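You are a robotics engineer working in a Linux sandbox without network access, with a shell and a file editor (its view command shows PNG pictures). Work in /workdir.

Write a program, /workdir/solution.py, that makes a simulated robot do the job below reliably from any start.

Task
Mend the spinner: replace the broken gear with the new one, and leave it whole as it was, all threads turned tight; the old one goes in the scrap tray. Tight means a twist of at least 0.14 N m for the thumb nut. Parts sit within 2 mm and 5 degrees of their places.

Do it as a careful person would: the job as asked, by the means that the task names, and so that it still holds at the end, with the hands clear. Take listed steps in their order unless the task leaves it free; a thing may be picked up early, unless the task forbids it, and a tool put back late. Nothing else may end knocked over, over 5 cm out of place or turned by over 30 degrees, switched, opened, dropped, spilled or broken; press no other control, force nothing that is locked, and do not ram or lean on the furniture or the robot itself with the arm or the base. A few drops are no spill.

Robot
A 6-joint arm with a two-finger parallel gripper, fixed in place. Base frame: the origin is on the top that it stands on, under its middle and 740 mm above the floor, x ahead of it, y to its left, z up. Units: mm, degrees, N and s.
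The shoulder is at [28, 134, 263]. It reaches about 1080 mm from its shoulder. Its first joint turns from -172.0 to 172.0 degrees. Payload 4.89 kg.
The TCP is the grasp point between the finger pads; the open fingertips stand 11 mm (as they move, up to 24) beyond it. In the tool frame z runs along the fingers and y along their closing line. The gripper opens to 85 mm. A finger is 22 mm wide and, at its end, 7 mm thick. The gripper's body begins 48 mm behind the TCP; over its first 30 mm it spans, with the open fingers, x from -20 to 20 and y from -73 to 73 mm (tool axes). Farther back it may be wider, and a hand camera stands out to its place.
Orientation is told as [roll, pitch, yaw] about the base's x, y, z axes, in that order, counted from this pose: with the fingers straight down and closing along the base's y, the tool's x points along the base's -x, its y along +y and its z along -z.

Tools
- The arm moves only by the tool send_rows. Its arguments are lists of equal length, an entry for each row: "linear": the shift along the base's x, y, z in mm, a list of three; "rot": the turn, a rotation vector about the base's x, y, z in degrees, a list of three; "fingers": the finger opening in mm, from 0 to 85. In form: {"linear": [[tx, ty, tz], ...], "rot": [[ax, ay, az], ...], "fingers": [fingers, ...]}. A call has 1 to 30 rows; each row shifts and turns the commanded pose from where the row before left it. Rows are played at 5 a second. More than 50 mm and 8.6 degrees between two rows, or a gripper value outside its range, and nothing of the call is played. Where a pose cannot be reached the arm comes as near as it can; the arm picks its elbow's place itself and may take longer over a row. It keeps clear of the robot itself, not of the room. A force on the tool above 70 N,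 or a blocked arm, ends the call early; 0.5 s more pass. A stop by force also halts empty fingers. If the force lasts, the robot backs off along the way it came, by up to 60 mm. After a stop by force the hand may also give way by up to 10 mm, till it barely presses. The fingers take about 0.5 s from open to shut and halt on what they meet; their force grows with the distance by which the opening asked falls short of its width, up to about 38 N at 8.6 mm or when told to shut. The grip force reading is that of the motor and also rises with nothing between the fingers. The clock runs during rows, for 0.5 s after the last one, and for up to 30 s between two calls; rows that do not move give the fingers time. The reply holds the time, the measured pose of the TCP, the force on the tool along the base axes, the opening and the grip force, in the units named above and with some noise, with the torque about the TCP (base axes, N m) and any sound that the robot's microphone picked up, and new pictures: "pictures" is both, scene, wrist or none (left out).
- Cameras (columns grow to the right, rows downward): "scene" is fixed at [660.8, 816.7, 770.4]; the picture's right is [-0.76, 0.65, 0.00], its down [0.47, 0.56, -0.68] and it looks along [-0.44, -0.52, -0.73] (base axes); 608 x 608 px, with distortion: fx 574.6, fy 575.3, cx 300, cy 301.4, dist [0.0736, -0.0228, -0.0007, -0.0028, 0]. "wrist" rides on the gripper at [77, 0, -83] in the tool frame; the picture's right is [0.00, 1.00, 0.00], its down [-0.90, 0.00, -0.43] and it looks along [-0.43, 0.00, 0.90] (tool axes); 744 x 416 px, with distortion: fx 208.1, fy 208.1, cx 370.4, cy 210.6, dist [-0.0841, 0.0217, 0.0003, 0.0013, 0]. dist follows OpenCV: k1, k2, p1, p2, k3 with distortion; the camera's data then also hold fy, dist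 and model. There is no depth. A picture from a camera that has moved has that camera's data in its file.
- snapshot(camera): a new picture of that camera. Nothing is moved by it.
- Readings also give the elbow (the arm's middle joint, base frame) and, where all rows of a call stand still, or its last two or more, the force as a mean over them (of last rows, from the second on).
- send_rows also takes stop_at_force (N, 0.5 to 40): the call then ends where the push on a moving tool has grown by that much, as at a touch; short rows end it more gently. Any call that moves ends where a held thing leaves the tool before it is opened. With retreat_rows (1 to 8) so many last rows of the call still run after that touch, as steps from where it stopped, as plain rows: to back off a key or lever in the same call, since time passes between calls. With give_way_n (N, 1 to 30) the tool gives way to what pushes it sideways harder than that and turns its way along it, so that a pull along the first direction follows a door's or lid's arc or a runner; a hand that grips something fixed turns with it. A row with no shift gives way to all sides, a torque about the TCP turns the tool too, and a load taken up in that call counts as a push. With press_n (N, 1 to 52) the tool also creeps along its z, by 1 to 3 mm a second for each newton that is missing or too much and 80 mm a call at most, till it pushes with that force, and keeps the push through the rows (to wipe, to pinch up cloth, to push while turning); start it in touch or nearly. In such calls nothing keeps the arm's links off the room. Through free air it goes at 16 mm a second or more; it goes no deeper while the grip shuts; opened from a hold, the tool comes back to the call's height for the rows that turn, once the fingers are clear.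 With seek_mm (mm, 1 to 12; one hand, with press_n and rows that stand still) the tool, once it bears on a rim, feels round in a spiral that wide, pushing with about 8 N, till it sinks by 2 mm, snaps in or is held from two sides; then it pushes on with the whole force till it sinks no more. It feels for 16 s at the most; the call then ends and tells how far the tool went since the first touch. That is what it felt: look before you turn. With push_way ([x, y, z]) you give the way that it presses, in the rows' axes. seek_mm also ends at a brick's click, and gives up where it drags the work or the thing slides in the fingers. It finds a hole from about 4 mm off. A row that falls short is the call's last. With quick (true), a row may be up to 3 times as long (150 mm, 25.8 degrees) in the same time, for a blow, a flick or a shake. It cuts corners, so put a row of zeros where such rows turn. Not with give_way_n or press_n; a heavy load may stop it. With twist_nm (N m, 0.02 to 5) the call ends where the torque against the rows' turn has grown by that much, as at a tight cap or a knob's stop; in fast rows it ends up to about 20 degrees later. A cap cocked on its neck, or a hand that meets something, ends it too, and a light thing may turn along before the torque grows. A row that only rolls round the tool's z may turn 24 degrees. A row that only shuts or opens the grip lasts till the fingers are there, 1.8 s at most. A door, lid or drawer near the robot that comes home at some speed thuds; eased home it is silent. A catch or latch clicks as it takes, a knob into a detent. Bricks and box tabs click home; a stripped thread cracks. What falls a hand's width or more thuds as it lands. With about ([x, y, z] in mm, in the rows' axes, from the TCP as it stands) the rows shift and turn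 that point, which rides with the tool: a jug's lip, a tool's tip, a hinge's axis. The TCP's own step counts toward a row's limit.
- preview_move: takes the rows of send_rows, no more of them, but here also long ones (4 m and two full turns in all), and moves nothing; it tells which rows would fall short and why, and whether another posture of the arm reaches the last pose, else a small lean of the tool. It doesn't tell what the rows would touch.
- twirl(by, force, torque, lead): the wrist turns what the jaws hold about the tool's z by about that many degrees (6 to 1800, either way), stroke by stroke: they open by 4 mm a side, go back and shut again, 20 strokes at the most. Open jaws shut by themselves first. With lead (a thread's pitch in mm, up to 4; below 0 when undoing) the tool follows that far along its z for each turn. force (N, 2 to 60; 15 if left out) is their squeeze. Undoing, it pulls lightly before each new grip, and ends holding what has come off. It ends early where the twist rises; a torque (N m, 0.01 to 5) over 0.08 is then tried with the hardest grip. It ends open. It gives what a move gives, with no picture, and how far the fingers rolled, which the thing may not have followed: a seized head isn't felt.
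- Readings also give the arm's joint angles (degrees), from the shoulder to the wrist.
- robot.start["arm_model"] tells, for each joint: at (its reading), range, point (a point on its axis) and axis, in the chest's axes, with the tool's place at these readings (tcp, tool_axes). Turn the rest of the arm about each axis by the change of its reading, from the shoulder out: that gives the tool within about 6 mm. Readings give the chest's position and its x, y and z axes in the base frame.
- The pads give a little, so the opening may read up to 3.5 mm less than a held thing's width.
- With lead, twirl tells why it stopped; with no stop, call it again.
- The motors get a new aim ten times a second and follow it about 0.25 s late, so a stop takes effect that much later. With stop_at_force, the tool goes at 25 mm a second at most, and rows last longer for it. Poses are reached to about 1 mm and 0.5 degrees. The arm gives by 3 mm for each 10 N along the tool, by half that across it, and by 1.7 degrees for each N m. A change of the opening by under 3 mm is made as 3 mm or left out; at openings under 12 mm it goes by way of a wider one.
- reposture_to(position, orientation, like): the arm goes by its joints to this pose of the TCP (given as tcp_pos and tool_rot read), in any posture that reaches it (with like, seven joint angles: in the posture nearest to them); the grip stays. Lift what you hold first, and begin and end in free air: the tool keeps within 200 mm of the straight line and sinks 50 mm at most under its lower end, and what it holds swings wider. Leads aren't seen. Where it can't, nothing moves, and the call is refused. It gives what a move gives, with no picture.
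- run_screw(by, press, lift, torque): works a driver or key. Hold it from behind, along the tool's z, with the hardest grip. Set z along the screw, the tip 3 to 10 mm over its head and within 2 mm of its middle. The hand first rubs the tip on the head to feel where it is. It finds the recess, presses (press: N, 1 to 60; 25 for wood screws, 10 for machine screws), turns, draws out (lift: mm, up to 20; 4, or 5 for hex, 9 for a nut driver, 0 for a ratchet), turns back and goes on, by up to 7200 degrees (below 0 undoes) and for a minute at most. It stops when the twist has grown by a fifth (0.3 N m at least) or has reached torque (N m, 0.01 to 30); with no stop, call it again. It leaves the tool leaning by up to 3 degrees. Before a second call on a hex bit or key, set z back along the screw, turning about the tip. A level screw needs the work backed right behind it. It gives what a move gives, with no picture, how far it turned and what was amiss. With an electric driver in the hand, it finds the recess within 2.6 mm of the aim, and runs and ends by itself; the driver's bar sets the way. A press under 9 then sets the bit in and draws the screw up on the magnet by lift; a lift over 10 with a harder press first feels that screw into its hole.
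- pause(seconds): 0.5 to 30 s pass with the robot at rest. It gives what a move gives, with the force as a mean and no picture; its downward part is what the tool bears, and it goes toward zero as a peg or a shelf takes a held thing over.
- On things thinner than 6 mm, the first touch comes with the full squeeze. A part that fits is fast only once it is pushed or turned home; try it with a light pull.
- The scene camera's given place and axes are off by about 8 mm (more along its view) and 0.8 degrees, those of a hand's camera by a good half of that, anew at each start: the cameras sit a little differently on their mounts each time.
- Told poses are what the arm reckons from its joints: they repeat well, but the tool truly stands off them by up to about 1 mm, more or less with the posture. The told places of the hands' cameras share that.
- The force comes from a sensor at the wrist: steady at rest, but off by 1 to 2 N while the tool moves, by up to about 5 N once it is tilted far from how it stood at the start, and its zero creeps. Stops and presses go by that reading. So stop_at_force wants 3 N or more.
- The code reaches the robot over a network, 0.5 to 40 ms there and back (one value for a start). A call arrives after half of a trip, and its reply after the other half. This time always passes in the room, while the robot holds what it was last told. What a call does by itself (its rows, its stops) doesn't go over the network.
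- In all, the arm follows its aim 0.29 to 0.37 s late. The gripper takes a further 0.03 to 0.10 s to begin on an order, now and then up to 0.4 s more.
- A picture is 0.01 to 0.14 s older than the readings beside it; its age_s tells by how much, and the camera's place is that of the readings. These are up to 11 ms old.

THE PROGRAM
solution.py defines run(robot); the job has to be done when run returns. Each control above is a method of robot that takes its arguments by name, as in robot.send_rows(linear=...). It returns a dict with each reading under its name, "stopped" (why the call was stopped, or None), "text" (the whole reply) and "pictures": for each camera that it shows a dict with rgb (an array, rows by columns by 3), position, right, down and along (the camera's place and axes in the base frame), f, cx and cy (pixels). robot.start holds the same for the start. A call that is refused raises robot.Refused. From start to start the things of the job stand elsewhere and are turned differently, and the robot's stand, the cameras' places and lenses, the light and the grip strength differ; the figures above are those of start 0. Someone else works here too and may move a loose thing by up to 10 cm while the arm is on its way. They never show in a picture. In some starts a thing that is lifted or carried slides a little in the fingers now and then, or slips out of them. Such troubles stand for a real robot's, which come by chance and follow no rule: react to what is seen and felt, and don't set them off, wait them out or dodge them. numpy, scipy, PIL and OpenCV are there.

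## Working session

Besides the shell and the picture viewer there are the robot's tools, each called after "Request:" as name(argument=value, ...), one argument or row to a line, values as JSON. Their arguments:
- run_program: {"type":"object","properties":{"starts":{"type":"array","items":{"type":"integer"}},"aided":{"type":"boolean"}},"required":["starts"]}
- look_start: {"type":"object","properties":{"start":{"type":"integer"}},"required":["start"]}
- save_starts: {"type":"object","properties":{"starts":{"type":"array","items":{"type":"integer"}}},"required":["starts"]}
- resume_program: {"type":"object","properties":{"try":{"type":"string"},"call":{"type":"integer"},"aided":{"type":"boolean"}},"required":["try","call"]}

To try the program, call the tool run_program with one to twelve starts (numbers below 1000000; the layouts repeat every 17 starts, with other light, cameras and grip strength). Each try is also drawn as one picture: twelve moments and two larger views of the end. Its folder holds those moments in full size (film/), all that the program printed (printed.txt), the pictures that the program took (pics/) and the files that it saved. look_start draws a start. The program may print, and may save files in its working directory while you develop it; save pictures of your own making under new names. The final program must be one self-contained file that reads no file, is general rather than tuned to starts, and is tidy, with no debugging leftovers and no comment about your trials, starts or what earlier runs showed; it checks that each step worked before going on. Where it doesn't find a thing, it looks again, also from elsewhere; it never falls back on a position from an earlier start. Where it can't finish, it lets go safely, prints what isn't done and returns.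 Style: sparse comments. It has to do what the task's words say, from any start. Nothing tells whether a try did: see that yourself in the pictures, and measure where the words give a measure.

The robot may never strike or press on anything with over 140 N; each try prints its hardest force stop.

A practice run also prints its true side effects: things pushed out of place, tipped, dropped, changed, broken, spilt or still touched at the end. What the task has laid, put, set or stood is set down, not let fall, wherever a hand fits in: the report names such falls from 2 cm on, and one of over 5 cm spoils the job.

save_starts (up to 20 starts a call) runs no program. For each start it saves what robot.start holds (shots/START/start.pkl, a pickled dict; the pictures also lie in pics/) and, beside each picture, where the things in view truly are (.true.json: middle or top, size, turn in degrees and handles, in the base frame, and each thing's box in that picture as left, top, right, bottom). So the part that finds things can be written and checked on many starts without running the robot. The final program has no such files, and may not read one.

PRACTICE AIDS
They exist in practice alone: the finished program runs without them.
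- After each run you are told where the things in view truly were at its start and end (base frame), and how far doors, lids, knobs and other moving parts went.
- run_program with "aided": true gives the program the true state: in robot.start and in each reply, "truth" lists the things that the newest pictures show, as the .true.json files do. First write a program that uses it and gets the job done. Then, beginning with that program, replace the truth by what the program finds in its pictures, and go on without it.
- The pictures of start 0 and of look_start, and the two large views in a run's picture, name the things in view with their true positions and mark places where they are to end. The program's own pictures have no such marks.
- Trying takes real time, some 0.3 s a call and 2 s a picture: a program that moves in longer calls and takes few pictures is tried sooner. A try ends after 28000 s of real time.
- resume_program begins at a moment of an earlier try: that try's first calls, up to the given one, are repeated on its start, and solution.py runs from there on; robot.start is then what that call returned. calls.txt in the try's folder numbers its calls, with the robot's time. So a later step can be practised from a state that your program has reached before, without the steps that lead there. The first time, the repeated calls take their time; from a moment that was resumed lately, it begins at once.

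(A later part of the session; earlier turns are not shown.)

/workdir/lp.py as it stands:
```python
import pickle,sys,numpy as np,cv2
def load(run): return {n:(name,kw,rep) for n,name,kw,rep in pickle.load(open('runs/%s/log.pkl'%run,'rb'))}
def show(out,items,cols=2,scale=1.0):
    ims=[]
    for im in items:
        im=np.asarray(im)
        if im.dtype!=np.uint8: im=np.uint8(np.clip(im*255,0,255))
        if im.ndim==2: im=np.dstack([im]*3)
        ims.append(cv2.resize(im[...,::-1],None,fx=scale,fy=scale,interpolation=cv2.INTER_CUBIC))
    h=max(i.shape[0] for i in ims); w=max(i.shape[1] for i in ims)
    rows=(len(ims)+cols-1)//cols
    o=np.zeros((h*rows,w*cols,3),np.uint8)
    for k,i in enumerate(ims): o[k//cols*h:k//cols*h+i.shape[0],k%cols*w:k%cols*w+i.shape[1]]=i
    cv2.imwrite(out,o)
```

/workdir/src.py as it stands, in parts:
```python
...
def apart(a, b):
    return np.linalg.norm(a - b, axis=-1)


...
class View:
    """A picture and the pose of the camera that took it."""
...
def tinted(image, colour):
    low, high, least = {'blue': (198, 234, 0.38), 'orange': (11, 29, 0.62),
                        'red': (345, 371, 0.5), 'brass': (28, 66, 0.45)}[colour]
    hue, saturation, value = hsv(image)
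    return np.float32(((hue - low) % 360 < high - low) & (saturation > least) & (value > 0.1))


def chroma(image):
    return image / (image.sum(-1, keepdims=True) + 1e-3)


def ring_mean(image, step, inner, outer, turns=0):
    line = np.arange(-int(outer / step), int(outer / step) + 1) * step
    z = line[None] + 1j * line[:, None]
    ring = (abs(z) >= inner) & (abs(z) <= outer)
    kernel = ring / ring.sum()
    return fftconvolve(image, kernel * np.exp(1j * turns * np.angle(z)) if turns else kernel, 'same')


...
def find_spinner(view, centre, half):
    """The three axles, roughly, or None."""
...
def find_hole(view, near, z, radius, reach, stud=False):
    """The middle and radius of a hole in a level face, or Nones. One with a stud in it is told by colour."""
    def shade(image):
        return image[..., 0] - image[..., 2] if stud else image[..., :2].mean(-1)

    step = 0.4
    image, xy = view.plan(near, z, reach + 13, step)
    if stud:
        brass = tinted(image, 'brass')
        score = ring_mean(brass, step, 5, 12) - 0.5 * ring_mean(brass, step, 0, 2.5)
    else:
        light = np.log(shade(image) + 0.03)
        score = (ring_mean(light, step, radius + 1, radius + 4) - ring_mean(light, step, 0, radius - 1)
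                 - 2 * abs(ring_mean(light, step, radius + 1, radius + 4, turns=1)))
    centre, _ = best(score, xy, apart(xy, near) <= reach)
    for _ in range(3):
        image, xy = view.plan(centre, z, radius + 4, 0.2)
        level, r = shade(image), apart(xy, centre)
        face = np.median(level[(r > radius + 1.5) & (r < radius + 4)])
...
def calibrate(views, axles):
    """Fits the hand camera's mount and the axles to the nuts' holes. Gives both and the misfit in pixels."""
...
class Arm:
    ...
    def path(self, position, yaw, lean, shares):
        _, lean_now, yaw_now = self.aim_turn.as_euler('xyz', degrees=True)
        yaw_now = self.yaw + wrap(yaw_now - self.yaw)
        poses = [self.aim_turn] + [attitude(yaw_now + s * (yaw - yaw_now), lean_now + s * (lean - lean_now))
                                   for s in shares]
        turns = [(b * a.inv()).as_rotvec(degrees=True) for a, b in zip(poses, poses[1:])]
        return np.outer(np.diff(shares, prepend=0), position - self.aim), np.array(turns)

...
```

Request:
run_program(
  starts=[0,1,2,3,5,7,8,9,10,11,13,18],
  aided=true,
)

```text
start 0: the program ran to its end; ended at 768 s after 384 calls; force stops 0; side effects: none; picture: runs/019_start0/film.png
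truly, at the start (base frame, mm): crank gear middle [130.0, 475.0, 33.0], turned 90.0 degrees; new gear middle [277.0, 539.0, 19.0], turned -7.0 degrees; colour wheel middle [130.0, 603.0, 33.0], turned 90.0 degrees; thumb nut middle [130.0, 475.0, 59.0], turned 90.0 degrees; thumb nut middle [130.0, 548.0, 59.0], turned 90.0 degrees; thumb nut middle [130.0, 603.0, 59.0], turned 90.0 degrees; broken gear middle [130.0, 548.0, 33.0], turned 90.0 degrees; scrap tray top [299.0, 256.0, 4.0], turned -174.0 degrees; scrap tray middle [299.0, 256.0, 15.0], turned -174.0 degrees
truly, at the end (base frame, mm): crank gear middle [130.0, 475.0, 33.0], turned 90.0 degrees; new gear middle [130.0, 548.0, 33.0], turned -1.0 degrees; colour wheel middle [130.0, 602.0, 33.0], turned 88.0 degrees; thumb nut middle [130.0, 475.0, 59.0], turned 90.0 degrees; thumb nut middle [130.0, 548.0, 59.0], turned 38.0 degrees; thumb nut middle [130.0, 603.0, 59.0], turned 49.0 degrees; broken gear middle [299.0, 256.0, 23.0], turned 90.0 degrees; scrap tray top [299.0, 256.0, 4.0], turned -174.0 degrees; leaflet middle [-86.0, 438.0, 133.0], turned 84.0 degrees; scrap tray middle [299.0, 256.0, 15.0], turned -174.0 degrees
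The spinner is mended.

start 1: the program ran to its end; ended at 659 s after 326 calls; force stops 0; side effects: none; picture: runs/019_start1/film.png
truly, at the start (base frame, mm): crank gear middle [428.0, 386.0, 33.0], turned 45.0 degrees; new gear middle [452.0, 214.0, 19.0], turned -66.0 degrees; colour wheel middle [518.0, 476.0, 33.0], turned 45.0 degrees; thumb nut middle [428.0, 386.0, 59.0], turned 45.0 degrees; thumb nut middle [479.0, 437.0, 59.0], turned 45.0 degrees; thumb nut middle [518.0, 476.0, 59.0], turned 45.0 degrees; broken gear middle [479.0, 437.0, 33.0], turned 45.0 degrees; scrap tray top [240.0, 269.0, 4.0], turned 49.0 degrees; leaflet middle [132.0, 445.0, 133.0], turned 42.0 degrees
truly, at the end (base frame, mm): crank gear middle [428.0, 385.0, 33.0], turned 45.0 degrees; new gear middle [480.0, 437.0, 33.0], turned -44.0 degrees; colour wheel middle [518.0, 476.0, 33.0], turned 45.0 degrees; thumb nut middle [428.0, 386.0, 59.0], turned 45.0 degrees; thumb nut middle [479.0, 437.0, 59.0], turned -29.0 degrees; thumb nut middle [518.0, 476.0, 59.0], turned -28.0 degrees; broken gear middle [240.0, 268.0, 23.0], turned 44.0 degrees; scrap tray top [240.0, 269.0, 4.0], turned 49.0 degrees; scrap tray middle [240.0, 269.0, 15.0], turned 49.0 degrees; leaflet middle [132.0, 445.0, 133.0], turned 42.0 degrees
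The spinner is mended.

start 2: the program ran to its end; ended at 55 s after 20 calls; force stops 0; side effects: none; picture: runs/019_start2/film.png
truly, at the start (base frame, mm): crank gear middle [130.0, 575.0, 33.0], turned 90.0 degrees; new gear middle [255.0, 363.0, 19.0], turned -115.0 degrees; colour wheel middle [130.0, 703.0, 33.0], turned 90.0 degrees; thumb nut middle [130.0, 575.0, 59.0], turned 90.0 degrees; thumb nut middle [130.0, 648.0, 59.0], turned 90.0 degrees; thumb nut middle [130.0, 703.0, 59.0], turned 90.0 degrees; broken gear middle [130.0, 648.0, 33.0], turned 90.0 degrees; scrap tray top [80.0, 360.0, 4.0], turned 94.0 degrees
truly, at the end (base frame, mm): crank gear middle [130.0, 575.0, 33.0], turned 90.0 degrees; new gear middle [255.0, 363.0, 19.0], turned -115.0 degrees; colour wheel middle [130.0, 703.0, 33.0], turned 90.0 degrees; thumb nut middle [130.0, 575.0, 59.0], turned 90.0 degrees; thumb nut middle [130.0, 648.0, 59.0], turned 90.0 degrees; thumb nut middle [130.0, 703.0, 59.0], turned 90.0 degrees; broken gear middle [130.0, 648.0, 33.0], turned 90.0 degrees; scrap tray top [80.0, 360.0, 4.0], turned 94.0 degrees; scrap tray middle [80.0, 360.0, 15.0], turned 94.0 degrees; leaflet middle [-177.0, 503.0, 133.0], turned 80.0 degrees
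py", line 1180, in run
    job.persist(step, arguments)
    ~~~~~~~~~~~^^^^^^^^^^^^^^^^^
  File "solution.py", line 1166, in persist
    return step(*arguments)
  File "solution.py", line 645, in survey
    self.axles = self.spot_spinner()
                 ~~~~~~~~~~~~~~~~~^^
  File "solution.py", line 629, in spot_spinner
    axles = find_spinner(View(arm.now, 'scene'), np.zeros(2), 950)
                         ~~~~^^^^^^^^^^^^^^^^^^
  File "solution.py", line 125, in __init__
    self.data = data = reply['pictures'][camera]
                       ~~~~~~~~~~~~~~~~~^^^^^^^^
KeyError: 'scene'

start 3: the program ran to its end; ended at 720 s after 342 calls; force stops 0; side effects: none; picture: runs/019_start3/film.png
truly, at the start (base frame, mm): crank gear middle [180.0, 575.0, 33.0], turned 90.0 degrees; new gear middle [267.0, 421.0, 19.0], turned -50.0 degrees; colour wheel middle [180.0, 703.0, 33.0], turned 90.0 degrees; thumb nut middle [180.0, 575.0, 59.0], turned 90.0 degrees; thumb nut middle [180.0, 648.0, 59.0], turned 90.0 degrees; thumb nut middle [180.0, 703.0, 59.0], turned 90.0 degrees; broken gear middle [180.0, 648.0, 33.0], turned 90.0 degrees; scrap tray top [130.0, 360.0, 4.0], turned 94.0 degrees; leaflet middle [-84.0, 413.0, 133.0], turned 84.0 degrees; scrap tray middle [130.0, 360.0, 15.0], turned 94.0 degrees
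truly, at the end (base frame, mm): crank gear middle [180.0, 575.0, 33.0], turned 90.0 degrees; new gear middle [180.0, 648.0, 33.0], turned -30.0 degrees; colour wheel middle [180.0, 702.0, 33.0], turned 90.0 degrees; thumb nut middle [180.0, 575.0, 59.0], turned 90.0 degrees; thumb nut middle [180.0, 648.0, 59.0], turned 37.0 degrees; thumb nut middle [180.0, 703.0, 59.0], turned 32.0 degrees; broken gear middle [130.0, 360.0, 23.0], turned 91.0 degrees; scrap tray top [130.0, 360.0, 4.0], turned 94.0 degrees; scrap tray middle [130.0, 360.0, 15.0], turned 94.0 degrees; leaflet middle [-84.0, 413.0, 133.0], turned 84.0 degrees
The spinner is mended.

start 5: the program ran to its end; ended at 743 s after 345 calls; force stops 0; side effects: none; picture: runs/019_start5/film.png
truly, at the start (base frame, mm): crank gear middle [80.0, 575.0, 33.0], turned 90.0 degrees; new gear middle [222.0, 450.0, 19.0], turned 145.0 degrees; colour wheel middle [80.0, 703.0, 33.0], turned 90.0 degrees; thumb nut middle [80.0, 575.0, 59.0], turned 90.0 degrees; thumb nut middle [80.0, 648.0, 59.0], turned 90.0 degrees; thumb nut middle [80.0, 703.0, 59.0], turned 90.0 degrees; broken gear middle [80.0, 648.0, 33.0], turned 90.0 degrees; scrap tray top [30.0, 360.0, 4.0], turned 94.0 degrees; scrap tray middle [30.0, 360.0, 15.0], turned 94.0 degrees
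truly, at the end (base frame, mm): crank gear middle [80.0, 575.0, 33.0], turned 90.0 degrees; new gear middle [80.0, 648.0, 33.0], turned 150.0 degrees; colour wheel middle [80.0, 703.0, 33.0], turned 89.0 degrees; thumb nut middle [80.0, 575.0, 59.0], turned 90.0 degrees; thumb nut middle [80.0, 648.0, 59.0], turned 15.0 degrees; thumb nut middle [80.0, 703.0, 59.0], turned 20.0 degrees; broken gear middle [30.0, 361.0, 23.0], turned 90.0 degrees; scrap tray top [30.0, 360.0, 4.0], turned 94.0 degrees; leaflet middle [-214.0, 515.0, 133.0], turned 86.0 degrees; scrap tray middle [30.0, 360.0, 15.0], turned 94.0 degrees
The spinner is mended.

start 7: the program ran to its end; ended at 853 s after 420 calls; force stops 0; side effects: none; picture: runs/019_start7/film.png
truly, at the start (base frame, mm): crank gear middle [80.0, 575.0, 33.0], turned 90.0 degrees; new gear middle [167.0, 322.0, 19.0], turned 150.0 degrees; colour wheel middle [80.0, 703.0, 33.0], turned 90.0 degrees; thumb nut middle [80.0, 575.0, 59.0], turned 90.0 degrees; thumb nut middle [80.0, 648.0, 59.0], turned 90.0 degrees; thumb nut middle [80.0, 703.0, 59.0], turned 90.0 degrees; broken gear middle [80.0, 648.0, 33.0], turned 90.0 degrees; scrap tray top [30.0, 360.0, 4.0], turned 94.0 degrees; leaflet middle [-183.0, 426.0, 133.0], turned 95.0 degrees; scrap tray middle [30.0, 360.0, 15.0], turned 94.0 degrees
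truly, at the end (base frame, mm): crank gear middle [80.0, 575.0, 33.0], turned 90.0 degrees; new gear middle [80.0, 648.0, 33.0], turned 150.0 degrees; colour wheel middle [80.0, 703.0, 33.0], turned 90.0 degrees; thumb nut middle [80.0, 575.0, 59.0], turned 90.0 degrees; thumb nut middle [80.0, 648.0, 59.0], turned -48.0 degrees; thumb nut middle [80.0, 703.0, 59.0], turned 14.0 degrees; broken gear middle [30.0, 360.0, 23.0], turned 90.0 degrees; scrap tray top [30.0, 360.0, 4.0], turned 94.0 degrees; leaflet middle [-183.0, 426.0, 133.0], turned 95.0 degrees; scrap tray middle [30.0, 360.0, 15.0], turned 94.0 degrees
The spinner is mended.

start 8: the program ran to its end; ended at 680 s after 328 calls; force stops 0; side effects: none; picture: runs/019_start8/film.png
truly, at the start (base frame, mm): crank gear middle [492.0, -322.0, 33.0], turned -45.0 degrees; new gear middle [314.0, -345.0, 19.0], turned 173.0 degrees; colour wheel middle [582.0, -412.0, 33.0], turned -45.0 degrees; thumb nut middle [492.0, -322.0, 59.0], turned -45.0 degrees; thumb nut middle [543.0, -373.0, 59.0], turned -45.0 degrees; thumb nut middle [582.0, -412.0, 59.0], turned -45.0 degrees; broken gear middle [543.0, -373.0, 33.0], turned -45.0 degrees; scrap tray top [375.0, -134.0, 4.0], turned -41.0 degrees; leaflet middle [621.0, -14.0, 133.0], turned -37.0 degrees; scrap tray middle [375.0, -134.0, 15.0], turned -41.0 degrees
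truly, at the end (base frame, mm): crank gear middle [492.0, -322.0, 33.0], turned -45.0 degrees; new gear middle [543.0, -373.0, 33.0], turned -165.0 degrees; colour wheel middle [582.0, -412.0, 33.0], turned -45.0 degrees; thumb nut middle [492.0, -322.0, 59.0], turned -45.0 degrees; thumb nut middle [543.0, -373.0, 59.0], turned -127.0 degrees; thumb nut middle [582.0, -412.0, 59.0], turned -121.0 degrees; broken gear middle [374.0, -134.0, 23.0], turned -45.0 degrees; scrap tray top [375.0, -134.0, 4.0], turned -41.0 degrees; scrap tray middle [375.0, -134.0, 15.0], turned -41.0 degrees; leaflet middle [621.0, -14.0, 133.0], turned -37.0 degrees
The spinner is mended.

start 9: the program ran to its end; ended at 801 s after 402 calls; force stops 0; side effects: none; picture: runs/019_start9/film.png
truly, at the start (base frame, mm): crank gear middle [315.0, -428.0, 33.0], turned -45.0 degrees; new gear middle [64.0, -337.0, 19.0], turned 104.0 degrees; colour wheel middle [405.0, -518.0, 33.0], turned -45.0 degrees; thumb nut middle [315.0, -428.0, 59.0], turned -45.0 degrees; thumb nut middle [366.0, -479.0, 59.0], turned -45.0 degrees; thumb nut middle [405.0, -518.0, 59.0], turned -45.0 degrees; broken gear middle [366.0, -479.0, 33.0], turned -45.0 degrees; scrap tray top [198.0, -240.0, 4.0], turned -41.0 degrees; leaflet middle [446.0, -179.0, 133.0], turned -34.0 degrees; scrap tray middle [198.0, -240.0, 15.0], turned -41.0 degrees
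truly, at the end (base frame, mm): crank gear middle [315.0, -428.0, 33.0], turned -45.0 degrees; new gear middle [367.0, -480.0, 33.0], turned 105.0 degrees; colour wheel middle [405.0, -518.0, 33.0], turned -45.0 degrees; thumb nut middle [315.0, -428.0, 59.0], turned -45.0 degrees; thumb nut middle [366.0, -479.0, 59.0], turned -99.0 degrees; thumb nut middle [405.0, -518.0, 59.0], turned -177.0 degrees; broken gear middle [197.0, -240.0, 23.0], turned -45.0 degrees; scrap tray top [198.0, -240.0, 4.0], turned -41.0 degrees; leaflet middle [446.0, -179.0, 133.0], turned -34.0 degrees; scrap tray middle [198.0, -240.0, 15.0], turned -41.0 degrees
The spinner is mended.

start 10: the program ran to its end; ended at 752 s after 359 calls; force stops 0; side effects: none; picture: runs/019_start10/film.png
truly, at the start (base frame, mm): crank gear middle [492.0, -322.0, 33.0], turned -45.0 degrees; new gear middle [276.0, -248.0, 19.0], turned -60.0 degrees; colour wheel middle [582.0, -412.0, 33.0], turned -45.0 degrees; thumb nut middle [492.0, -322.0, 59.0], turned -45.0 degrees; thumb nut middle [543.0, -373.0, 59.0], turned -45.0 degrees; thumb nut middle [582.0, -412.0, 59.0], turned -45.0 degrees; broken gear middle [543.0, -373.0, 33.0], turned -45.0 degrees; scrap tray top [375.0, -134.0, 4.0], turned -41.0 degrees; leaflet middle [591.0, -40.0, 133.0], turned -57.0 degrees; scrap tray middle [375.0, -134.0, 15.0], turned -41.0 degrees
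truly, at the end (base frame, mm): crank gear middle [492.0, -322.0, 33.0], turned -45.0 degrees; new gear middle [543.0, -373.0, 33.0], turned -45.0 degrees; colour wheel middle [582.0, -412.0, 33.0], turned -45.0 degrees; thumb nut middle [492.0, -322.0, 59.0], turned -45.0 degrees; thumb nut middle [543.0, -373.0, 59.0], turned 154.0 degrees; thumb nut middle [582.0, -412.0, 59.0], turned -119.0 degrees; broken gear middle [375.0, -134.0, 23.0], turned -45.0 degrees; scrap tray top [375.0, -134.0, 4.0], turned -41.0 degrees; leaflet middle [591.0, -40.0, 133.0], turned -57.0 degrees; scrap tray middle [375.0, -134.0, 15.0], turned -41.0 degrees
The spinner is mended.

start 11: the program ran to its end; ended at 666 s after 320 calls; force stops 0; side effects: none; picture: runs/019_start11/film.png
truly, at the start (base frame, mm): crank gear middle [80.0, 575.0, 33.0], turned 90.0 degrees; new gear middle [219.0, 389.0, 19.0], turned 86.0 degrees; colour wheel middle [80.0, 703.0, 33.0], turned 90.0 degrees; thumb nut middle [80.0, 575.0, 59.0], turned 90.0 degrees; thumb nut middle [80.0, 648.0, 59.0], turned 90.0 degrees; thumb nut middle [80.0, 703.0, 59.0], turned 90.0 degrees; broken gear middle [80.0, 648.0, 33.0], turned 90.0 degrees; scrap tray top [30.0, 360.0, 4.0], turned 94.0 degrees
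truly, at the end (base frame, mm): crank gear middle [80.0, 575.0, 33.0], turned 90.0 degrees; new gear middle [80.0, 648.0, 33.0], turned 90.0 degrees; colour wheel middle [80.0, 703.0, 33.0], turned 90.0 degrees; thumb nut middle [80.0, 575.0, 59.0], turned 90.0 degrees; thumb nut middle [80.0, 648.0, 59.0], turned 18.0 degrees; thumb nut middle [80.0, 703.0, 59.0], turned 13.0 degrees; broken gear middle [31.0, 359.0, 23.0], turned 89.0 degrees; scrap tray top [30.0, 360.0, 4.0], turned 94.0 degrees; scrap tray middle [30.0, 360.0, 15.0], turned 94.0 degrees; leaflet middle [-219.0, 439.0, 133.0], turned 105.0 degrees
The spinner is mended.

start 13: the program ran to its end; ended at 656 s after 315 calls; force stops 0; side effects: none; picture: runs/019_start13/film.png
truly, at the start (base frame, mm): crank gear middle [80.0, 575.0, 33.0], turned 90.0 degrees; new gear middle [199.0, 366.0, 19.0], turned -87.0 degrees; colour wheel middle [80.0, 703.0, 33.0], turned 90.0 degrees; thumb nut middle [80.0, 575.0, 59.0], turned 90.0 degrees; thumb nut middle [80.0, 648.0, 59.0], turned 90.0 degrees; thumb nut middle [80.0, 703.0, 59.0], turned 90.0 degrees; broken gear middle [80.0, 648.0, 33.0], turned 90.0 degrees; scrap tray top [30.0, 360.0, 4.0], turned 94.0 degrees; leaflet middle [-236.0, 579.0, 133.0], turned 93.0 degrees; scrap tray middle [30.0, 360.0, 15.0], turned 94.0 degrees
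truly, at the end (base frame, mm): crank gear middle [80.0, 575.0, 33.0], turned 90.0 degrees; new gear middle [80.0, 648.0, 33.0], turned -91.0 degrees; colour wheel middle [80.0, 703.0, 33.0], turned 95.0 degrees; thumb nut middle [80.0, 575.0, 59.0], turned 90.0 degrees; thumb nut middle [80.0, 648.0, 59.0], turned 22.0 degrees; thumb nut middle [80.0, 703.0, 59.0], turned 16.0 degrees; broken gear middle [30.0, 359.0, 23.0], turned 90.0 degrees; scrap tray top [30.0, 360.0, 4.0], turned 94.0 degrees; leaflet middle [-236.0, 579.0, 133.0], turned 93.0 degrees; scrap tray middle [30.0, 360.0, 15.0], turned 94.0 degrees
The spinner is mended.

start 18: the program ran to its end; ended at 725 s after 338 calls; force stops 0; side effects: none; picture: runs/019_start18/film.png
truly, at the start (base frame, mm): crank gear middle [428.0, 386.0, 33.0], turned 45.0 degrees; new gear middle [452.0, 214.0, 19.0], turned -66.0 degrees; colour wheel middle [518.0, 476.0, 33.0], turned 45.0 degrees; thumb nut middle [428.0, 386.0, 59.0], turned 45.0 degrees; thumb nut middle [479.0, 437.0, 59.0], turned 45.0 degrees; thumb nut middle [518.0, 476.0, 59.0], turned 45.0 degrees; broken gear middle [479.0, 437.0, 33.0], turned 45.0 degrees; scrap tray top [240.0, 269.0, 4.0], turned 49.0 degrees; scrap tray middle [240.0, 269.0, 15.0], turned 49.0 degrees
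truly, at the end (base frame, mm): crank gear middle [428.0, 385.0, 33.0], turned 45.0 degrees; new gear middle [480.0, 437.0, 33.0], turned -45.0 degrees; colour wheel middle [518.0, 476.0, 33.0], turned 45.0 degrees; thumb nut middle [428.0, 386.0, 59.0], turned 45.0 degrees; thumb nut middle [479.0, 437.0, 59.0], turned -26.0 degrees; thumb nut middle [518.0, 476.0, 59.0], turned -25.0 degrees; broken gear middle [240.0, 268.0, 23.0], turned 45.0 degrees; scrap tray top [240.0, 269.0, 4.0], turned 49.0 degrees; scrap tray middle [240.0, 269.0, 15.0], turned 49.0 degrees; leaflet middle [132.0, 445.0, 133.0], turned 42.0 degrees
The spinner is mended.
```

```bash
cd /workdir; grep -v "# hole" runs/019_start2/trace.txt | cut -c1-200 | head -40; for d in runs/019_*; do echo "== $d"; grep -E "# (TROUBLE|DROP|measured|side)" -A1 $d/trace.txt | grep "^   #" | grep -E "TROUBLE|DROP|measured|TRUE" | sed 's/\[[^]]*, 59.0\] tilt 0 z\[52.0, 66.0\];\?//g' | cut -c1-150; done
```

```text
   # STEP find the spinner
   # spinner 0.71 [165. 575.] 100.00
1 send_ro n3 d[0.0, 0.0, 0.0] r[0.0, 0.0, 0.0] f85.0  -> t1.5 p[390.1, 391.3, 362.7] r[0.0, 0.0, 0.0] F[0.03, -0.04, -0.01] T0.0 w85.1
2 preview n5 d[-235.4, 242.0, -22.7] r[0.0, 0.0, 100.0] f85.0  -> every row is in reach
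3 send_ro n21 d[-235.4, 242.0, -22.7] r[0.0, 0.0, 100.0] f85.0 {'pictures': 'wrist'} -> t6.5 p[154.5, 633.4, 339.7] r[0.3, -0.1, 100.1] F[-0.46, 0.38, -1.49] T0.0 w85.1
   # spinner 0.61 [132.39 569.  ] 92.00
4 preview n5 d[-26.4, 54.8, -149.9] r[-0.0, -0.1, -8.0] f85.0  -> every row is in reach
5 send_ro n8 d[-26.4, 54.8, -149.9] r[-0.0, -0.1, -8.0] f85.0 {'pictures': 'wrist'} -> t8.8 p[127.9, 688.3, 190.0] r[-0.2, 0.3, 92.1] F[-1.23, 0.23, -0.9] T0.02 w85.1
   # spinner 0.63 [132.36 571.55] 92.00
6 send_ro n19 d[-68.3, -46.5, -65.0] r[0.1, 0.1, 90.0] f85.0 {'pictures': 'wrist'} -> t13.3 p[59.5, 641.4, 124.9] r[0.1, 0.1, -178.3] F[-0.96, 0.23, -0.88] T0.01 w85.1
7 send_ro n7 d[68.2, 57.1, -21.0] r[0.0, 0.0, 0.1] f85.0 {'pictures': 'wrist'} -> t15.4 p[128.2, 698.4, 104.1] r[-0.2, -0.2, -177.8] F[-1.49, 0.0, -0.68] T0.0 w85.1
8 send_ro n19 d[-0.1, 0.1, -0.0] r[-0.1, -0.0, -90.1] f85.0 {'pictures': 'wrist'} -> t19.9 p[128.1, 698.4, 104.0] r[0.0, -0.1, 92.1] F[-0.35, 0.19, -0.67] T0.01 w85.1
9 send_ro n5 d[1.9, -54.5, 0.0] r[-0.0, -0.0, -0.0] f85.0 {'pictures': 'wrist'} -> t21.6 p[129.9, 644.0, 104.1] r[0.0, -0.1, 92.1] F[-1.17, 0.08, -1.53] T0.01 w85.1
10 send_ro n19 d[-0.0, 0.0, -0.0] r[-0.0, 0.0, -90.0] f85.0 {'pictures': 'wrist'} -> t26.2 p[129.9, 644.2, 103.9] r[-0.1, -0.2, 2.0] F[-1.48, 0.24, -1.34] T0.0 w85.1
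11 send_ro n6 d[59.9, 2.1, 21.0] r[0.0, 0.1, 0.0] f85.0 {'pictures': 'wrist'} -> t28.1 p[189.7, 646.2, 125.5] r[-0.1, -0.2, 2.0] F[-0.81, 0.78, -0.88] T0.0 w85.1
12 send_ro n28 d[-119.2, -4.2, 10.9] r[-0.0, 0.0, 165.2] f85.0  -> t34.5 p[71.2, 642.0, 136.2] r[0.0, -0.1, 166.9] F[-0.6, 1.0, -1.1] T0.01 w85.1
13 send_ro n8 d[-10.7, -0.4, 1.0] r[-0.0, -0.0, 14.8] f85.0 {'pictures': 'wrist'} -> t36.8 p[60.3, 640.5, 136.8] r[0.0, 0.0, -178.1] F[-0.16, 0.3, -1.57] T0.01 w85.1
14 send_ro n7 d[67.9, 57.4, -20.9] r[0.0, 0.0, 0.0] f85.0 {'pictures': 'wrist'} -> t38.9 p[128.1, 698.9, 115.6] r[0.0, 0.0, -178.1] F[-1.21, 0.25, -1.13] T0.0 w85.1
15 send_ro n19 d[-0.1, -0.1, 0.1] r[0.0, 0.0, -90.0] f85.0 {'pictures': 'wrist'} -> t43.4 p[128.2, 698.9, 115.2] r[-0.2, 0.0, 92.0] F[-1.1, 0.42, -1.67] T0.0 w85.1
16 send_ro n5 d[1.8, -54.6, 0.2] r[-0.0, 0.1, 0.0] f85.0 {'pictures': 'wrist'} -> t45.1 p[129.7, 644.1, 116.4] r[0.2, 0.1, 91.9] F[-1.0, 0.06, -1.28] T0.0 w85.1
17 send_ro n19 d[0.0, 0.0, -0.1] r[0.0, -0.1, -90.0] f85.0 {'pictures': 'wrist'} -> t49.6 p[129.6, 644.0, 115.9] r[0.1, 0.2, 1.9] F[-1.18, 0.51, -1.72] T-0.01 w85.1
18 send_ro n6 d[60.0, 2.1, 21.0] r[-0.0, -0.1, 0.0] f85.0 {'pictures': 'wrist'} -> t51.5 p[190.2, 646.0, 137.4] r[0.1, 0.2, 1.9] F[-1.09, 0.28, -1.44] T0.0 w85.1
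   # TROUBLE the nuts could not be measured
19 send_ro n3 d[0.0, 0.0, 0.0] r[0.0, 0.0, 0.0] f40.0  -> t53.4 p[190.2, 646.0, 137.3] r[0.1, 0.2, 1.9] F[-1.31, 0.38, -1.59] T0.0 w40.0
20 send_ro n3 d[0.0, 0.0, 0.0] r[-0.0, -0.1, -0.1] f40.0  -> t54.7 p[190.2, 646.0, 137.3] r[0.1, 0.2, 1.9] F[-1.36, 0.33, -1.53] T0.0 w40.0
Traceback (most recent call last):
  File "solution.py", line 1219, in run
    try: _run(_Rec(robot))
         ~~~~^^^^^^^^^^^^^
  File "solution.py", line 1180, in run
    job.persist(step, arguments)
    ~~~~~~~~~~~^^^^^^^^^^^^^^^^^
  File "solution.py", line 1166, in persist
    return step(*arguments)
  File "solution.py", line 645, in survey
    self.axles = self.spot_spinner()
                 ~~~~~~~~~~~~~~~~~^^
  File "solution.py", line 629, in spot_spinner
    axles = find_spinner(View(arm.now, 'scene'), np.zeros(2), 950)
                         ~~~~^^^^^^^^^^^^^^^^^^
== runs/019_start0
   # TROUBLE the wheel nut slid in the fingers
   # DROP wheel nut [119.95 609.75 104.07] foot 77.70 
   # TRUE   [78.0, 645.0, 19.0] tilt 0 z[12.0, 26.0]
   # TROUBLE dropped
   # measured wheel nut [ 78.65 644.26] foot 11.50 tilt 0.00 0.00 score 1.74
   # TRUE   [78.0, 645.0, 19.0] tilt 0 z[12.0, 26.0]
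   # measured wheel nut [ 17.39 689.74] foot -2.00 tilt 0.00 0.00 score 3.14
   # TRUE   [18.0, 689.0, 7.0] tilt 0 z[0.0, 14.0]
== runs/019_start1
== runs/019_start10
   # DROP gear nut [ 593.13 -334.84  104.35] foot 77.54 
   # TRUE  [606.0, -325.0, 7.0] tilt 0 z[0.0, 14.0]; [547.0, -226.0, 7.0] tilt 0 z[0.0, 14.0]
   # TROUBLE dropped
   # measured gear nut [ 604.62 -325.63] foot 1.00 tilt 0.00 0.00 score 3.04
   # TRUE  [606.0, -325.0, 7.0] tilt 0 z[0.0, 14.0]; [547.0, -226.0, 7.0] tilt 0 z[0.0, 14.0]
   # measured gear nut [ 655.59 -301.31] foot -2.00 tilt 0.00 0.00 score 3.12
   # TRUE  [656.0, -302.0, 7.0] tilt 0 z[0.0, 14.0]; [547.0, -226.0, 7.0] tilt 0 z[0.0, 14.0]
== runs/019_start11
== runs/019_start13
== runs/019_start18
   # TROUBLE the colour wheel could not be gripped
   # measured colour wheel [573.25 304.64] foot 0.46 tilt 3.83 179.11 score 2.88
   # TRUE [572.0, 305.0, 19.0] tilt 0 z[0.0, 38.0]
== runs/019_start2
   # TROUBLE the nuts could not be measured
== runs/019_start3
   # TROUBLE the wheel nut could not be gripped
   # measured wheel nut [ 38.82 654.79] foot -2.00 tilt 0.00 0.00 score 3.10
   # TRUE   [39.0, 656.0, 7.0] tilt 0 z[0.0, 14.0]
== runs/019_start5
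   # DROP wheel nut [ 73.12 694.28 104.6 ] foot 77.87 
   # TRUE   [62.0, 684.0, 43.0] tilt 1 z[36.0, 50.0]
   # TROUBLE dropped
   # measured wheel nut [ 62.33 684.88] foot 37.00 tilt 0.00 0.00 score 1.54
   # TRUE   [62.0, 684.0, 43.0] tilt 1 z[36.0, 50.0]
   # measured wheel nut [-31.63 577.86] foot -2.00 tilt 0.00 0.00 score 3.07
   # TRUE   [-32.0, 578.0, 7.0] tilt 0 z[0.0, 14.0]
== runs/019_start7
   # DROP gear nut [ 76.26 648.53 104.8 ] foot 77.59 
   # TRUE  [17.0, 644.0, 19.0] tilt 180 z[12.0, 26.0]; [-31.0, 578.0, 7.0] tilt 0 z[0.0, 14.0]
   # TROUBLE dropped
   # measured gear nut [ 18.39 645.19] foot 11.00 tilt 180.00 0.00 score 1.74
   # TRUE  [17.0, 644.0, 19.0] tilt 180 z[12.0, 26.0]; [-31.0, 578.0, 7.0] tilt 0 z[0.0, 14.0]
   # measured gear nut [220.14 610.33] foot -1.00 tilt 180.00 0.00 score 3.19
   # TRUE  [220.0, 610.0, 8.0] tilt 178 z[0.0, 15.0]; [-31.0, 578.0, 7.0] tilt 0 z[0.0, 14.0]
   # measured gear nut [212.03 585.57] foot -2.00 tilt 90.00 -90.48 score 1.93
   # TRUE  [212.0, 587.0, 13.0] tilt 90 z[-5.0, 31.0]; [-31.0, 578.0, 7.0] tilt 0 z[0.0, 14.0]
   # measured gear nut [211.9  558.72] foot -2.00 tilt 0.00 -90.48 score 3.14
   # TRUE  [212.0, 559.0, 7.0] tilt 0 z[0.0, 14.0]; [-31.0, 578.0, 7.0] tilt 0 z[0.0, 14.0]
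   # DROP wheel nut [-31.78 578.01  84.23] foot 57.63 
   # TRUE   [-32.0, 578.0, 7.0] tilt 0 z[0.0, 14.0]
   # TROUBLE dropped
   # measured wheel nut [-31.78 578.31] foot -2.00 tilt 0.00 0.00 score 3.14
   # TRUE   [-32.0, 578.0, 7.0] tilt 0 z[0.0, 14.0]
== runs/019_start8
   # TROUBLE the gear nut could not be gripped
   # measured gear nut [ 714.02 -329.63] foot -2.00 tilt 0.00 0.00 score 3.16
   # TRUE  [715.0, -329.0, 7.0] tilt 0 z[0.0, 14.0]; [573.0, -245.0, 7.0] tilt 0 z[0.0, 14.0]
== runs/019_start9
   # measured new gear [ 290.21 -588.9 ] foot 1.98 tilt 2.37 -73.76 score 2.66
   # TRUE [290.0, -589.0, 19.0] tilt 0 z[0.0, 38.0]
   # DROP wheel nut [ 401.72 -462.2   103.87] foot 77.56 
   # TRUE   [401.0, -440.0, 19.0] tilt 0 z[12.0, 26.0]
   # TROUBLE dropped
   # measured wheel nut [ 400.67 -440.96] foot 14.50 tilt 0.00 0.00 score 1.48
   # TRUE   [401.0, -440.0, 19.0] tilt 0 z[12.0, 26.0]
   # measured wheel nut [ 396.74 -351.64] foot -0.50 tilt 0.00 0.00 score 3.15
   # TRUE   [396.0, -352.0, 7.0] tilt 0 z[0.0, 14.0]
```

```bash
cd /workdir && grep "# hole" runs/019_start2/trace.txt | cut -c1-130 | head -24; python3 - <<'E'
from lp import *
a=load('019_start2')
show('pics/fp.png',[a[n][2]['pictures']['wrist']['rgb'][:300,170:570] for n in (6,7,8,9,10,11)],3,1.0)
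E
diff <(sed -n '/^def find_hole/,/^def marks/p' src_v3.py) <(sed -n '/^def find_hole/,/^def marks/p' src.py); diff <(sed -n '/^def calibrate/,/^class Arm/p' src_v3.py) <(sed -n '/^def calibrate/,/^class Arm/p' src.py); grep -n "'brass':" src_v2.py src_v3.py src.py
```

```text
   # hole [130.76 571.1 ] off [-1.6  -0.46] size 2.80 fill 1.00 contrast 0.81 face 0.73
   # hole [130.15 643.31] off [ 0.32 -0.8 ] size 2.97 fill 1.00 contrast 0.68 face 0.44
   # hole [134.85 576.22] off [2.5  4.67] size 2.99 fill 1.00 contrast 0.80 face 0.56
   # hole [133.94 647.58] off [4.11 3.47] size 2.68 fill 1.00 contrast 0.95 face 0.72
   # hole [133.5  701.43] off [5.58 2.76] size 2.94 fill 1.00 contrast 0.85 face 0.75
   # hole [126.91 592.13] off [-5.45 20.58] size 4.04 fill 0.86 contrast 3.18 face 0.12
   # hole [128.32 662.78] off [-1.5  18.67] size 4.22 fill 0.97 contrast 0.36 face 0.31
   # hole [129.91 716.36] off [ 1.99 17.69] size 3.79 fill 1.00 contrast 2.34 face 0.32
   # hole [129.52 643.78] off [-0.31 -0.33] size 2.92 fill 1.00 contrast 0.84 face 0.38
   # hole [129.82 571.55] off [-2.54 -0.  ] size 3.00 fill 1.00 contrast 0.83 face 0.31
   # hole [128.86 695.54] off [ 0.94 -3.14] size 2.91 fill 1.00 contrast 0.68 face 0.64
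   # hole [122.21 561.76] off [-10.15  -9.79] size 3.67 fill 0.83 contrast 1.60 face 0.38
   # hole [124.7  648.64] off [-5.13  4.53] size 2.98 fill 1.00 contrast 0.75 face 0.60
   # hole [132.5  684.98] off [  4.58 -13.69] size 4.48 fill 1.00 contrast 0.88 face 0.25
   # hole [126.75 576.48] off [-5.61  4.93] size 3.04 fill 1.00 contrast 0.80 face 0.71
   # hole [125.97 647.97] off [-3.86  3.86] size 2.99 fill 1.00 contrast 0.83 face 0.77
   # hole [130.76 571.1 ] off [-1.6  -0.46] size 2.80 fill 1.00 contrast 0.81 face 0.73
   # hole [130.15 643.31] off [ 0.32 -0.8 ] size 2.97 fill 1.00 contrast 0.68 face 0.44
   # hole [134.85 576.22] off [2.5  4.67] size 2.99 fill 1.00 contrast 0.80 face 0.56
   # hole [133.94 647.58] off [4.11 3.47] size 2.68 fill 1.00 contrast 0.95 face 0.72
   # hole [133.5  701.43] off [5.58 2.76] size 2.94 fill 1.00 contrast 0.85 face 0.75
   # hole [126.91 592.13] off [-5.45 20.58] size 4.04 fill 0.86 contrast 3.18 face 0.12
   # hole [128.32 662.78] off [-1.5  18.67] size 4.22 fill 0.97 contrast 0.36 face 0.31
   # hole [129.91 716.36] off [ 1.99 17.69] size 3.79 fill 1.00 contrast 2.34 face 0.32
2c2
<     """The middle of a hole in a level face, or None. A hole with a stud in it is told from brass by colour."""
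---
>     """The middle and radius of a hole in a level face, or Nones. One with a stud in it is told by colour."""
22c22
<             return None
---
>             return None, None
28c28,29
<     return centre if abs(size - radius) < 0.9 and filled > 0.7 and apart(centre, near) < reach + 1 else None
---
>     good = abs(size - radius) < 0.9 and filled > 0.7 and apart(centre, near) < reach + 1
>     return (centre, size) if good else (None, None)
8c8
<                 hole = find_hole(view, axle, NUT_TOP, NUT.bore - 0.2, reach, stud=True)
---
>                 hole, _ = find_hole(view, axle, NUT_TOP, NUT.bore - 0.2, reach, stud=True)
src_v2.py:142:                        'red': (345, 371, 0.5), 'brass': (28, 66, 0.45)}[colour]
src_v3.py:144:                        'red': (345, 371, 0.5), 'brass': (28, 66, 0.45)}[colour]
src.py:171:                        'red': (345, 371, 0.5), 'brass': (28, 66, 0.45)}[colour]
src.py:510:        if part.colour == 'brass':
```

View /workdir/pics/fp.png

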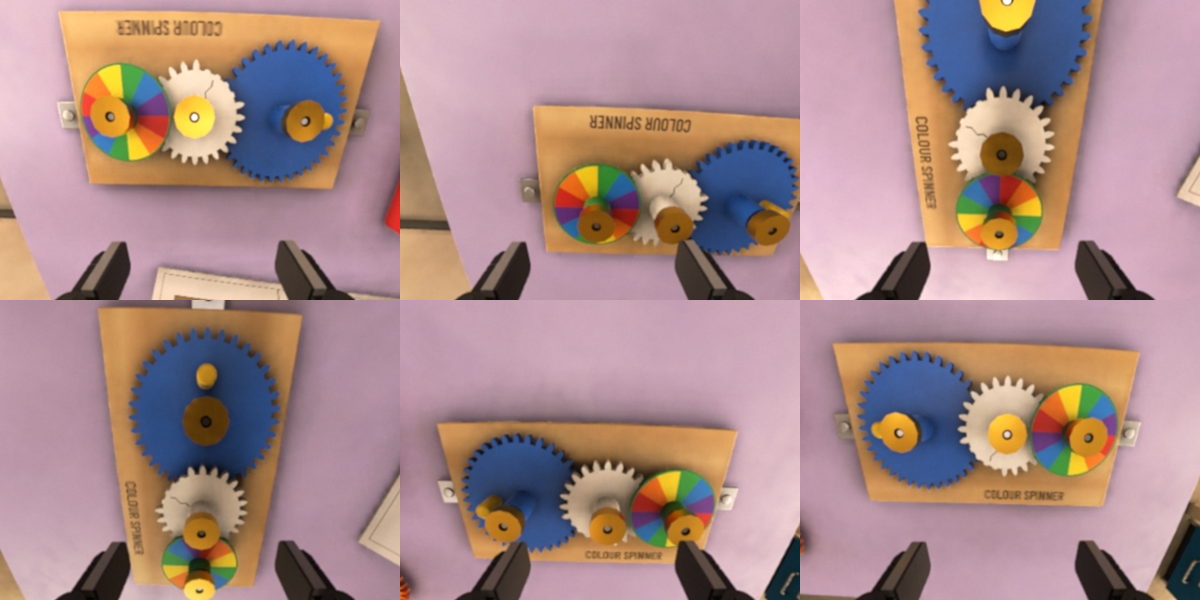

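```bash
cd /workdir && python3 - <<'E'
s=open('src.py').read()
old="""        brass = tinted(image, 'brass')
        score = ring_mean(brass, step, 5, 12) - 0.5 * ring_mean(brass, step, 0, 2.5)
"""
new="""        warmth = shade(chroma(image))
        level = ring_mean(warmth, step, 5, 11)
        spread = np.sqrt(abs(ring_mean(warmth ** 2, step, 5, 11) - level ** 2))
        score = level - ring_mean(warmth, step, 0, 2.5) - 2 * spread
"""
assert old in s
open('src_try.py','w').write(s.replace(old,new))
E
cat > t_cal2.py <<'E'
import sys,glob,importlib.util,numpy as np,cv2,copy
from lp import load
def mod(path):
    sp=importlib.util.spec_from_file_location('m'+path[:-3],path); m=importlib.util.module_from_spec(sp); sys.modules[sp.name]=m; sp.loader.exec_module(m); return m
S=mod(sys.argv[1]); LOG=[]; S.dbg=lambda *a:LOG.append(a)
def perturb(rep,k):
    if not k: return rep
    rng=np.random.default_rng(k); rep=dict(rep); d=dict(rep['pictures']['wrist']); im=np.float32(d['rgb'])/255
    g=np.exp(rng.normal(0,0.06,3))*np.exp(rng.normal(0,0.15)); sat=np.exp(rng.normal(0,0.1)); gam=np.exp(rng.normal(0,0.1))
    m=im.mean(-1,keepdims=True); im=np.clip((m+(im-m)*sat)*g,0,1)**gam
    im=cv2.GaussianBlur(np.float32(im),(0,0),rng.uniform(0.01,0.7))+rng.normal(0,rng.uniform(0,0.012),im.shape)
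    d['rgb']=np.uint8(np.clip(im,0,1)*255); rep['pictures']={'wrist':d}; return rep
def one(arg):
    run,k=arg; a=load(run); ns=[n for n in a if a[n][2].get('pictures',{}).get('wrist') is not None and n<25]
    first=[i for i,n in enumerate(ns) if abs(a[n][2]['tcp_pos'][2]-190)<3][0]
    views=[S.View(perturb(a[n][2],k),'wrist') for n in ns[first:first+7]]
    true=None
    for n in ns:
        t=[np.array(t['centre'][:2]) for t in a[n][2].get('truth',[]) if t['name']=='thumb nut']
        if len(t)==3: true=np.array(t)
    ax=S.find_spinner(views[0],true.mean(0),260)
    if ax is None: return run,k,'no spinner',0,9,9
    LOG.clear(); c,axles,err=S.calibrate(views,ax)
    if c is None: return run,k,'FAIL',0,9,9
    seen=[l for l in LOG if l[0]=='calibration'][0][2]
    return run,k,'ok',seen,round(err,2),round(max(S.apart(true,p).min() for p in axles),1)
if __name__=='__main__':
    from multiprocessing import Pool
    runs=sorted(r[5:] for r in glob.glob(sys.argv[2]))
    res=Pool(6).map(one,[(r,k and k*1000+i) for i,r in enumerate(runs) for k in range(int(sys.argv[3]))])
    print(len(res),'sets; seen histogram',np.bincount([r[3] for r in res]).tolist())
    for r in res:
        if r[3]<18 or r[4]>0.35 or r[5]>1.6: print(r)
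E
time python3 t_cal2.py src.py 'runs/01[2379]_*' 3; python3 t_cal2.py src_try.py 'runs/01[2379]_*' 3
```

```text
144 sets; seen histogram [6, 0, 0, 0, 0, 0, 0, 0, 0, 0, 0, 0, 0, 0, 0, 0, 1, 0, 3, 28, 101, 5]
('012_start2', 0, 'FAIL', 0, 9, 9)
('012_start2', 1006, 'FAIL', 0, 9, 9)
('012_start5', 1008, 'ok', 16, np.float64(0.21), np.float64(0.7))
('019_start2', 0, 'FAIL', 0, 9, 9)
('019_start2', 1042, 'no spinner', 0, 9, 9)
('019_start5', 0, 'FAIL', 0, 9, 9)
('019_start5', 2044, 'FAIL', 0, 9, 9)
144 sets; seen histogram [2, 0, 0, 0, 0, 0, 0, 0, 0, 0, 0, 0, 0, 0, 0, 0, 1, 0, 2, 31, 105, 3]
('012_start2', 1006, 'FAIL', 0, 9, 9)
('012_start5', 1008, 'ok', 16, np.float64(0.21), np.float64(0.7))
('019_start2', 1042, 'no spinner', 0, 9, 9)
real	0m37.046s
user	1m7.034s
sys	0m5.246s
```

```bash
cd /workdir && cat > t_x.py <<'E'
import sys; sys.argv=['x','src_try.py']
from t_cal2 import *
from lp import show
ims=[]
for run,k in (('012_start2',1006),('019_start2',1042),('012_start5',1008)):
    print(one((run,k))); 
    for l in LOG[:21]: print('  ',*[np.round(x,2) if not isinstance(x,str) else x for x in l])
    a=load(run); ims+=[perturb(a[n][2],k)['pictures']['wrist']['rgb'][:300,170:570] for n in (5,7,11)]
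show('pics/fp.png',ims,3,1.0)
E
python3 t_x.py | cut -c1-110
```

```text
('012_start2', 1006, 'FAIL', 0, 9, 9)
   hole [122.29 561.62] off [-10.21  14.62] size 3.77 fill 0.82 contrast 1.52 face 0.61
('019_start2', 1042, 'no spinner', 0, 9, 9)
   hole [122.29 561.62] off [-10.21  14.62] size 3.77 fill 0.82 contrast 1.52 face 0.61
('012_start5', 1008, 'ok', 16, np.float64(0.21), np.float64(0.7))
   hole [ 88.43 652.02] off [ 0.93 -2.58] size 2.78 fill 1.0 contrast 0.97 face 0.46
   hole [ 88.62 704.52] off [ 1.12 -4.68] size 2.89 fill 1.0 contrast 0.9 face 0.47
   hole [ 76.64 587.18] off [-10.86   5.18] size 2.71 fill 1.0 contrast 1.02 face 0.51
   hole [ 76.6  707.62] off [-10.9   -1.58] size 2.69 fill 1.0 contrast 1.12 face 0.61
   hole [ 80.58 590.33] off [-6.92  8.33] size 2.94 fill 1.0 contrast 0.66 face 0.45
   hole [ 80.53 710.08] off [-6.97  0.88] size 2.83 fill 1.0 contrast 0.87 face 0.41
   hole [ 87.82 651.85] off [ 0.32 -2.75] size 2.74 fill 1.0 contrast 0.96 face 0.26
   hole [ 87.91 703.12] off [ 0.41 -6.08] size 2.72 fill 1.0 contrast 0.98 face 0.43
   hole [ 87.7  580.11] off [ 0.2  -1.89] size 2.82 fill 1.0 contrast 0.99 face 0.26
   hole [ 87.75 648.45] off [ 0.25 -6.15] size 2.71 fill 1.0 contrast 0.99 face 0.44
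   hole [ 87.85 700.25] off [ 0.35 -8.95] size 2.41 fill 0.99 contrast 0.79 face 0.52
   hole [ 81.21 572.43] off [-6.29 -9.57] size 2.8 fill 1.0 contrast 1.01 face 0.56
   hole [ 80.82 641.18] off [ -6.68 -13.42] size 2.74 fill 1.0 contrast 1.0 face 0.62
   hole [ 80.97 692.58] off [ -6.53 -16.62] size 2.79 fill 1.0 contrast 0.95 face 0.46
   hole [ 84.58 571.82] off [ -2.92 -10.18] size 2.73 fill 1.0 contrast 1.12 face 0.59
   hole [ 84.6  692.61] off [ -2.9  -16.59] size 2.72 fill 1.0 contrast 1.08 face 0.6
   hole [ 80.36 648.06] off [ 0.18 -0.1 ] size 2.84 fill 1.0 contrast 0.98 face 0.46
   hole [ 80.63 702.32] off [ 0.15 -0.25] size 2.96 fill 1.0 contrast 0.91 face 0.46
   hole [ 80.39 575.94] off [0.21 0.28] size 2.83 fill 1.0 contrast 1.03 face 0.5
   hole [ 80.59 702.54] off [ 0.11 -0.03] size 2.81 fill 1.0 contrast 1.12 face 0.61
   hole [ 79.83 575.39] off [-0.34 -0.28] size 3.11 fill 1.0 contrast 0.66 face 0.45
```

View /workdir/pics/fp.png

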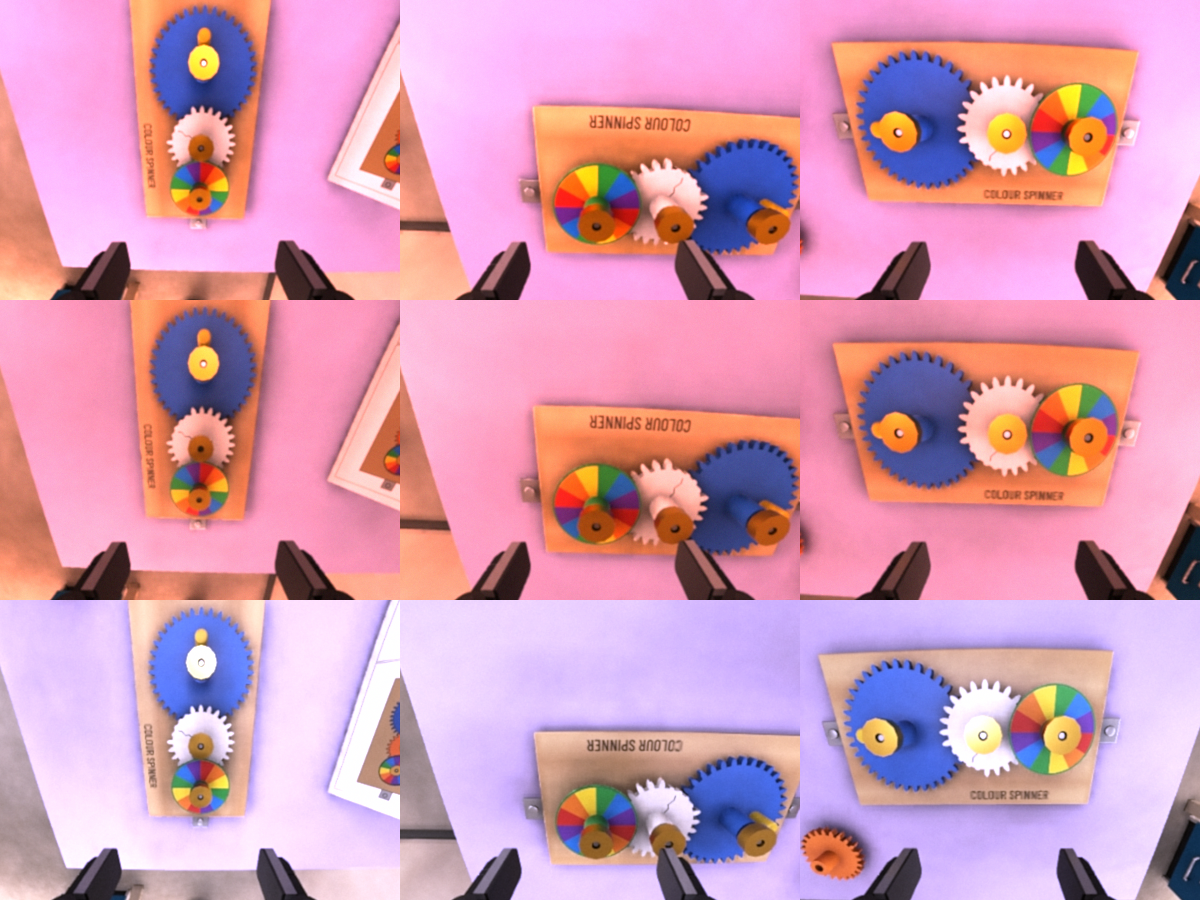

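```bash
cd /workdir && cp src_try.py src.py && ls shots | sort -n | tr '\n' ' '; ls shots/0 shots/0/pics; cat shots/0/pics/*scene.true.json | head -c 600
```

```text
0 1 2 3 4 5 6 7 8 9 10 11 12 13 14 15 16 shots/0:
pics
start.pkl

shots/0/pics:
000_scene.json
000_scene.png
000_scene.true.json
000_wrist.json
000_wrist.png
000_wrist.true.json
{"time_s": 0.0, "things": [{"name": "crank gear", "centre": [130.0, 475.0, 33.0], "size": [114.0, 114.0, 38.0], "yaw": 90.0, "tilt": 0, "foot_top_z": [14.0, 52.0], "box": [366, 306, 436, 363]}, {"name": "new gear", "centre": [277.0, 539.0, 19.0], "size": [78.0, 78.0, 38.0], "yaw": -7.0, "tilt": 0, "foot_top_z": [0.0, 38.0], "box": [338, 387, 391, 434]}, {"name": "colour wheel", "centre": [130.0, 603.0, 33.0], "size": [72.0, 72.0, 38.0], "yaw": 90.0, "tilt": 0, "foot_top_z": [14.0, 52.0], "box": [440, 357, 489, 398]}, {"name": "thumb nut", "centre": [130.0, 475.0, 59.0], "size": [26.0, 26.0, 14
```

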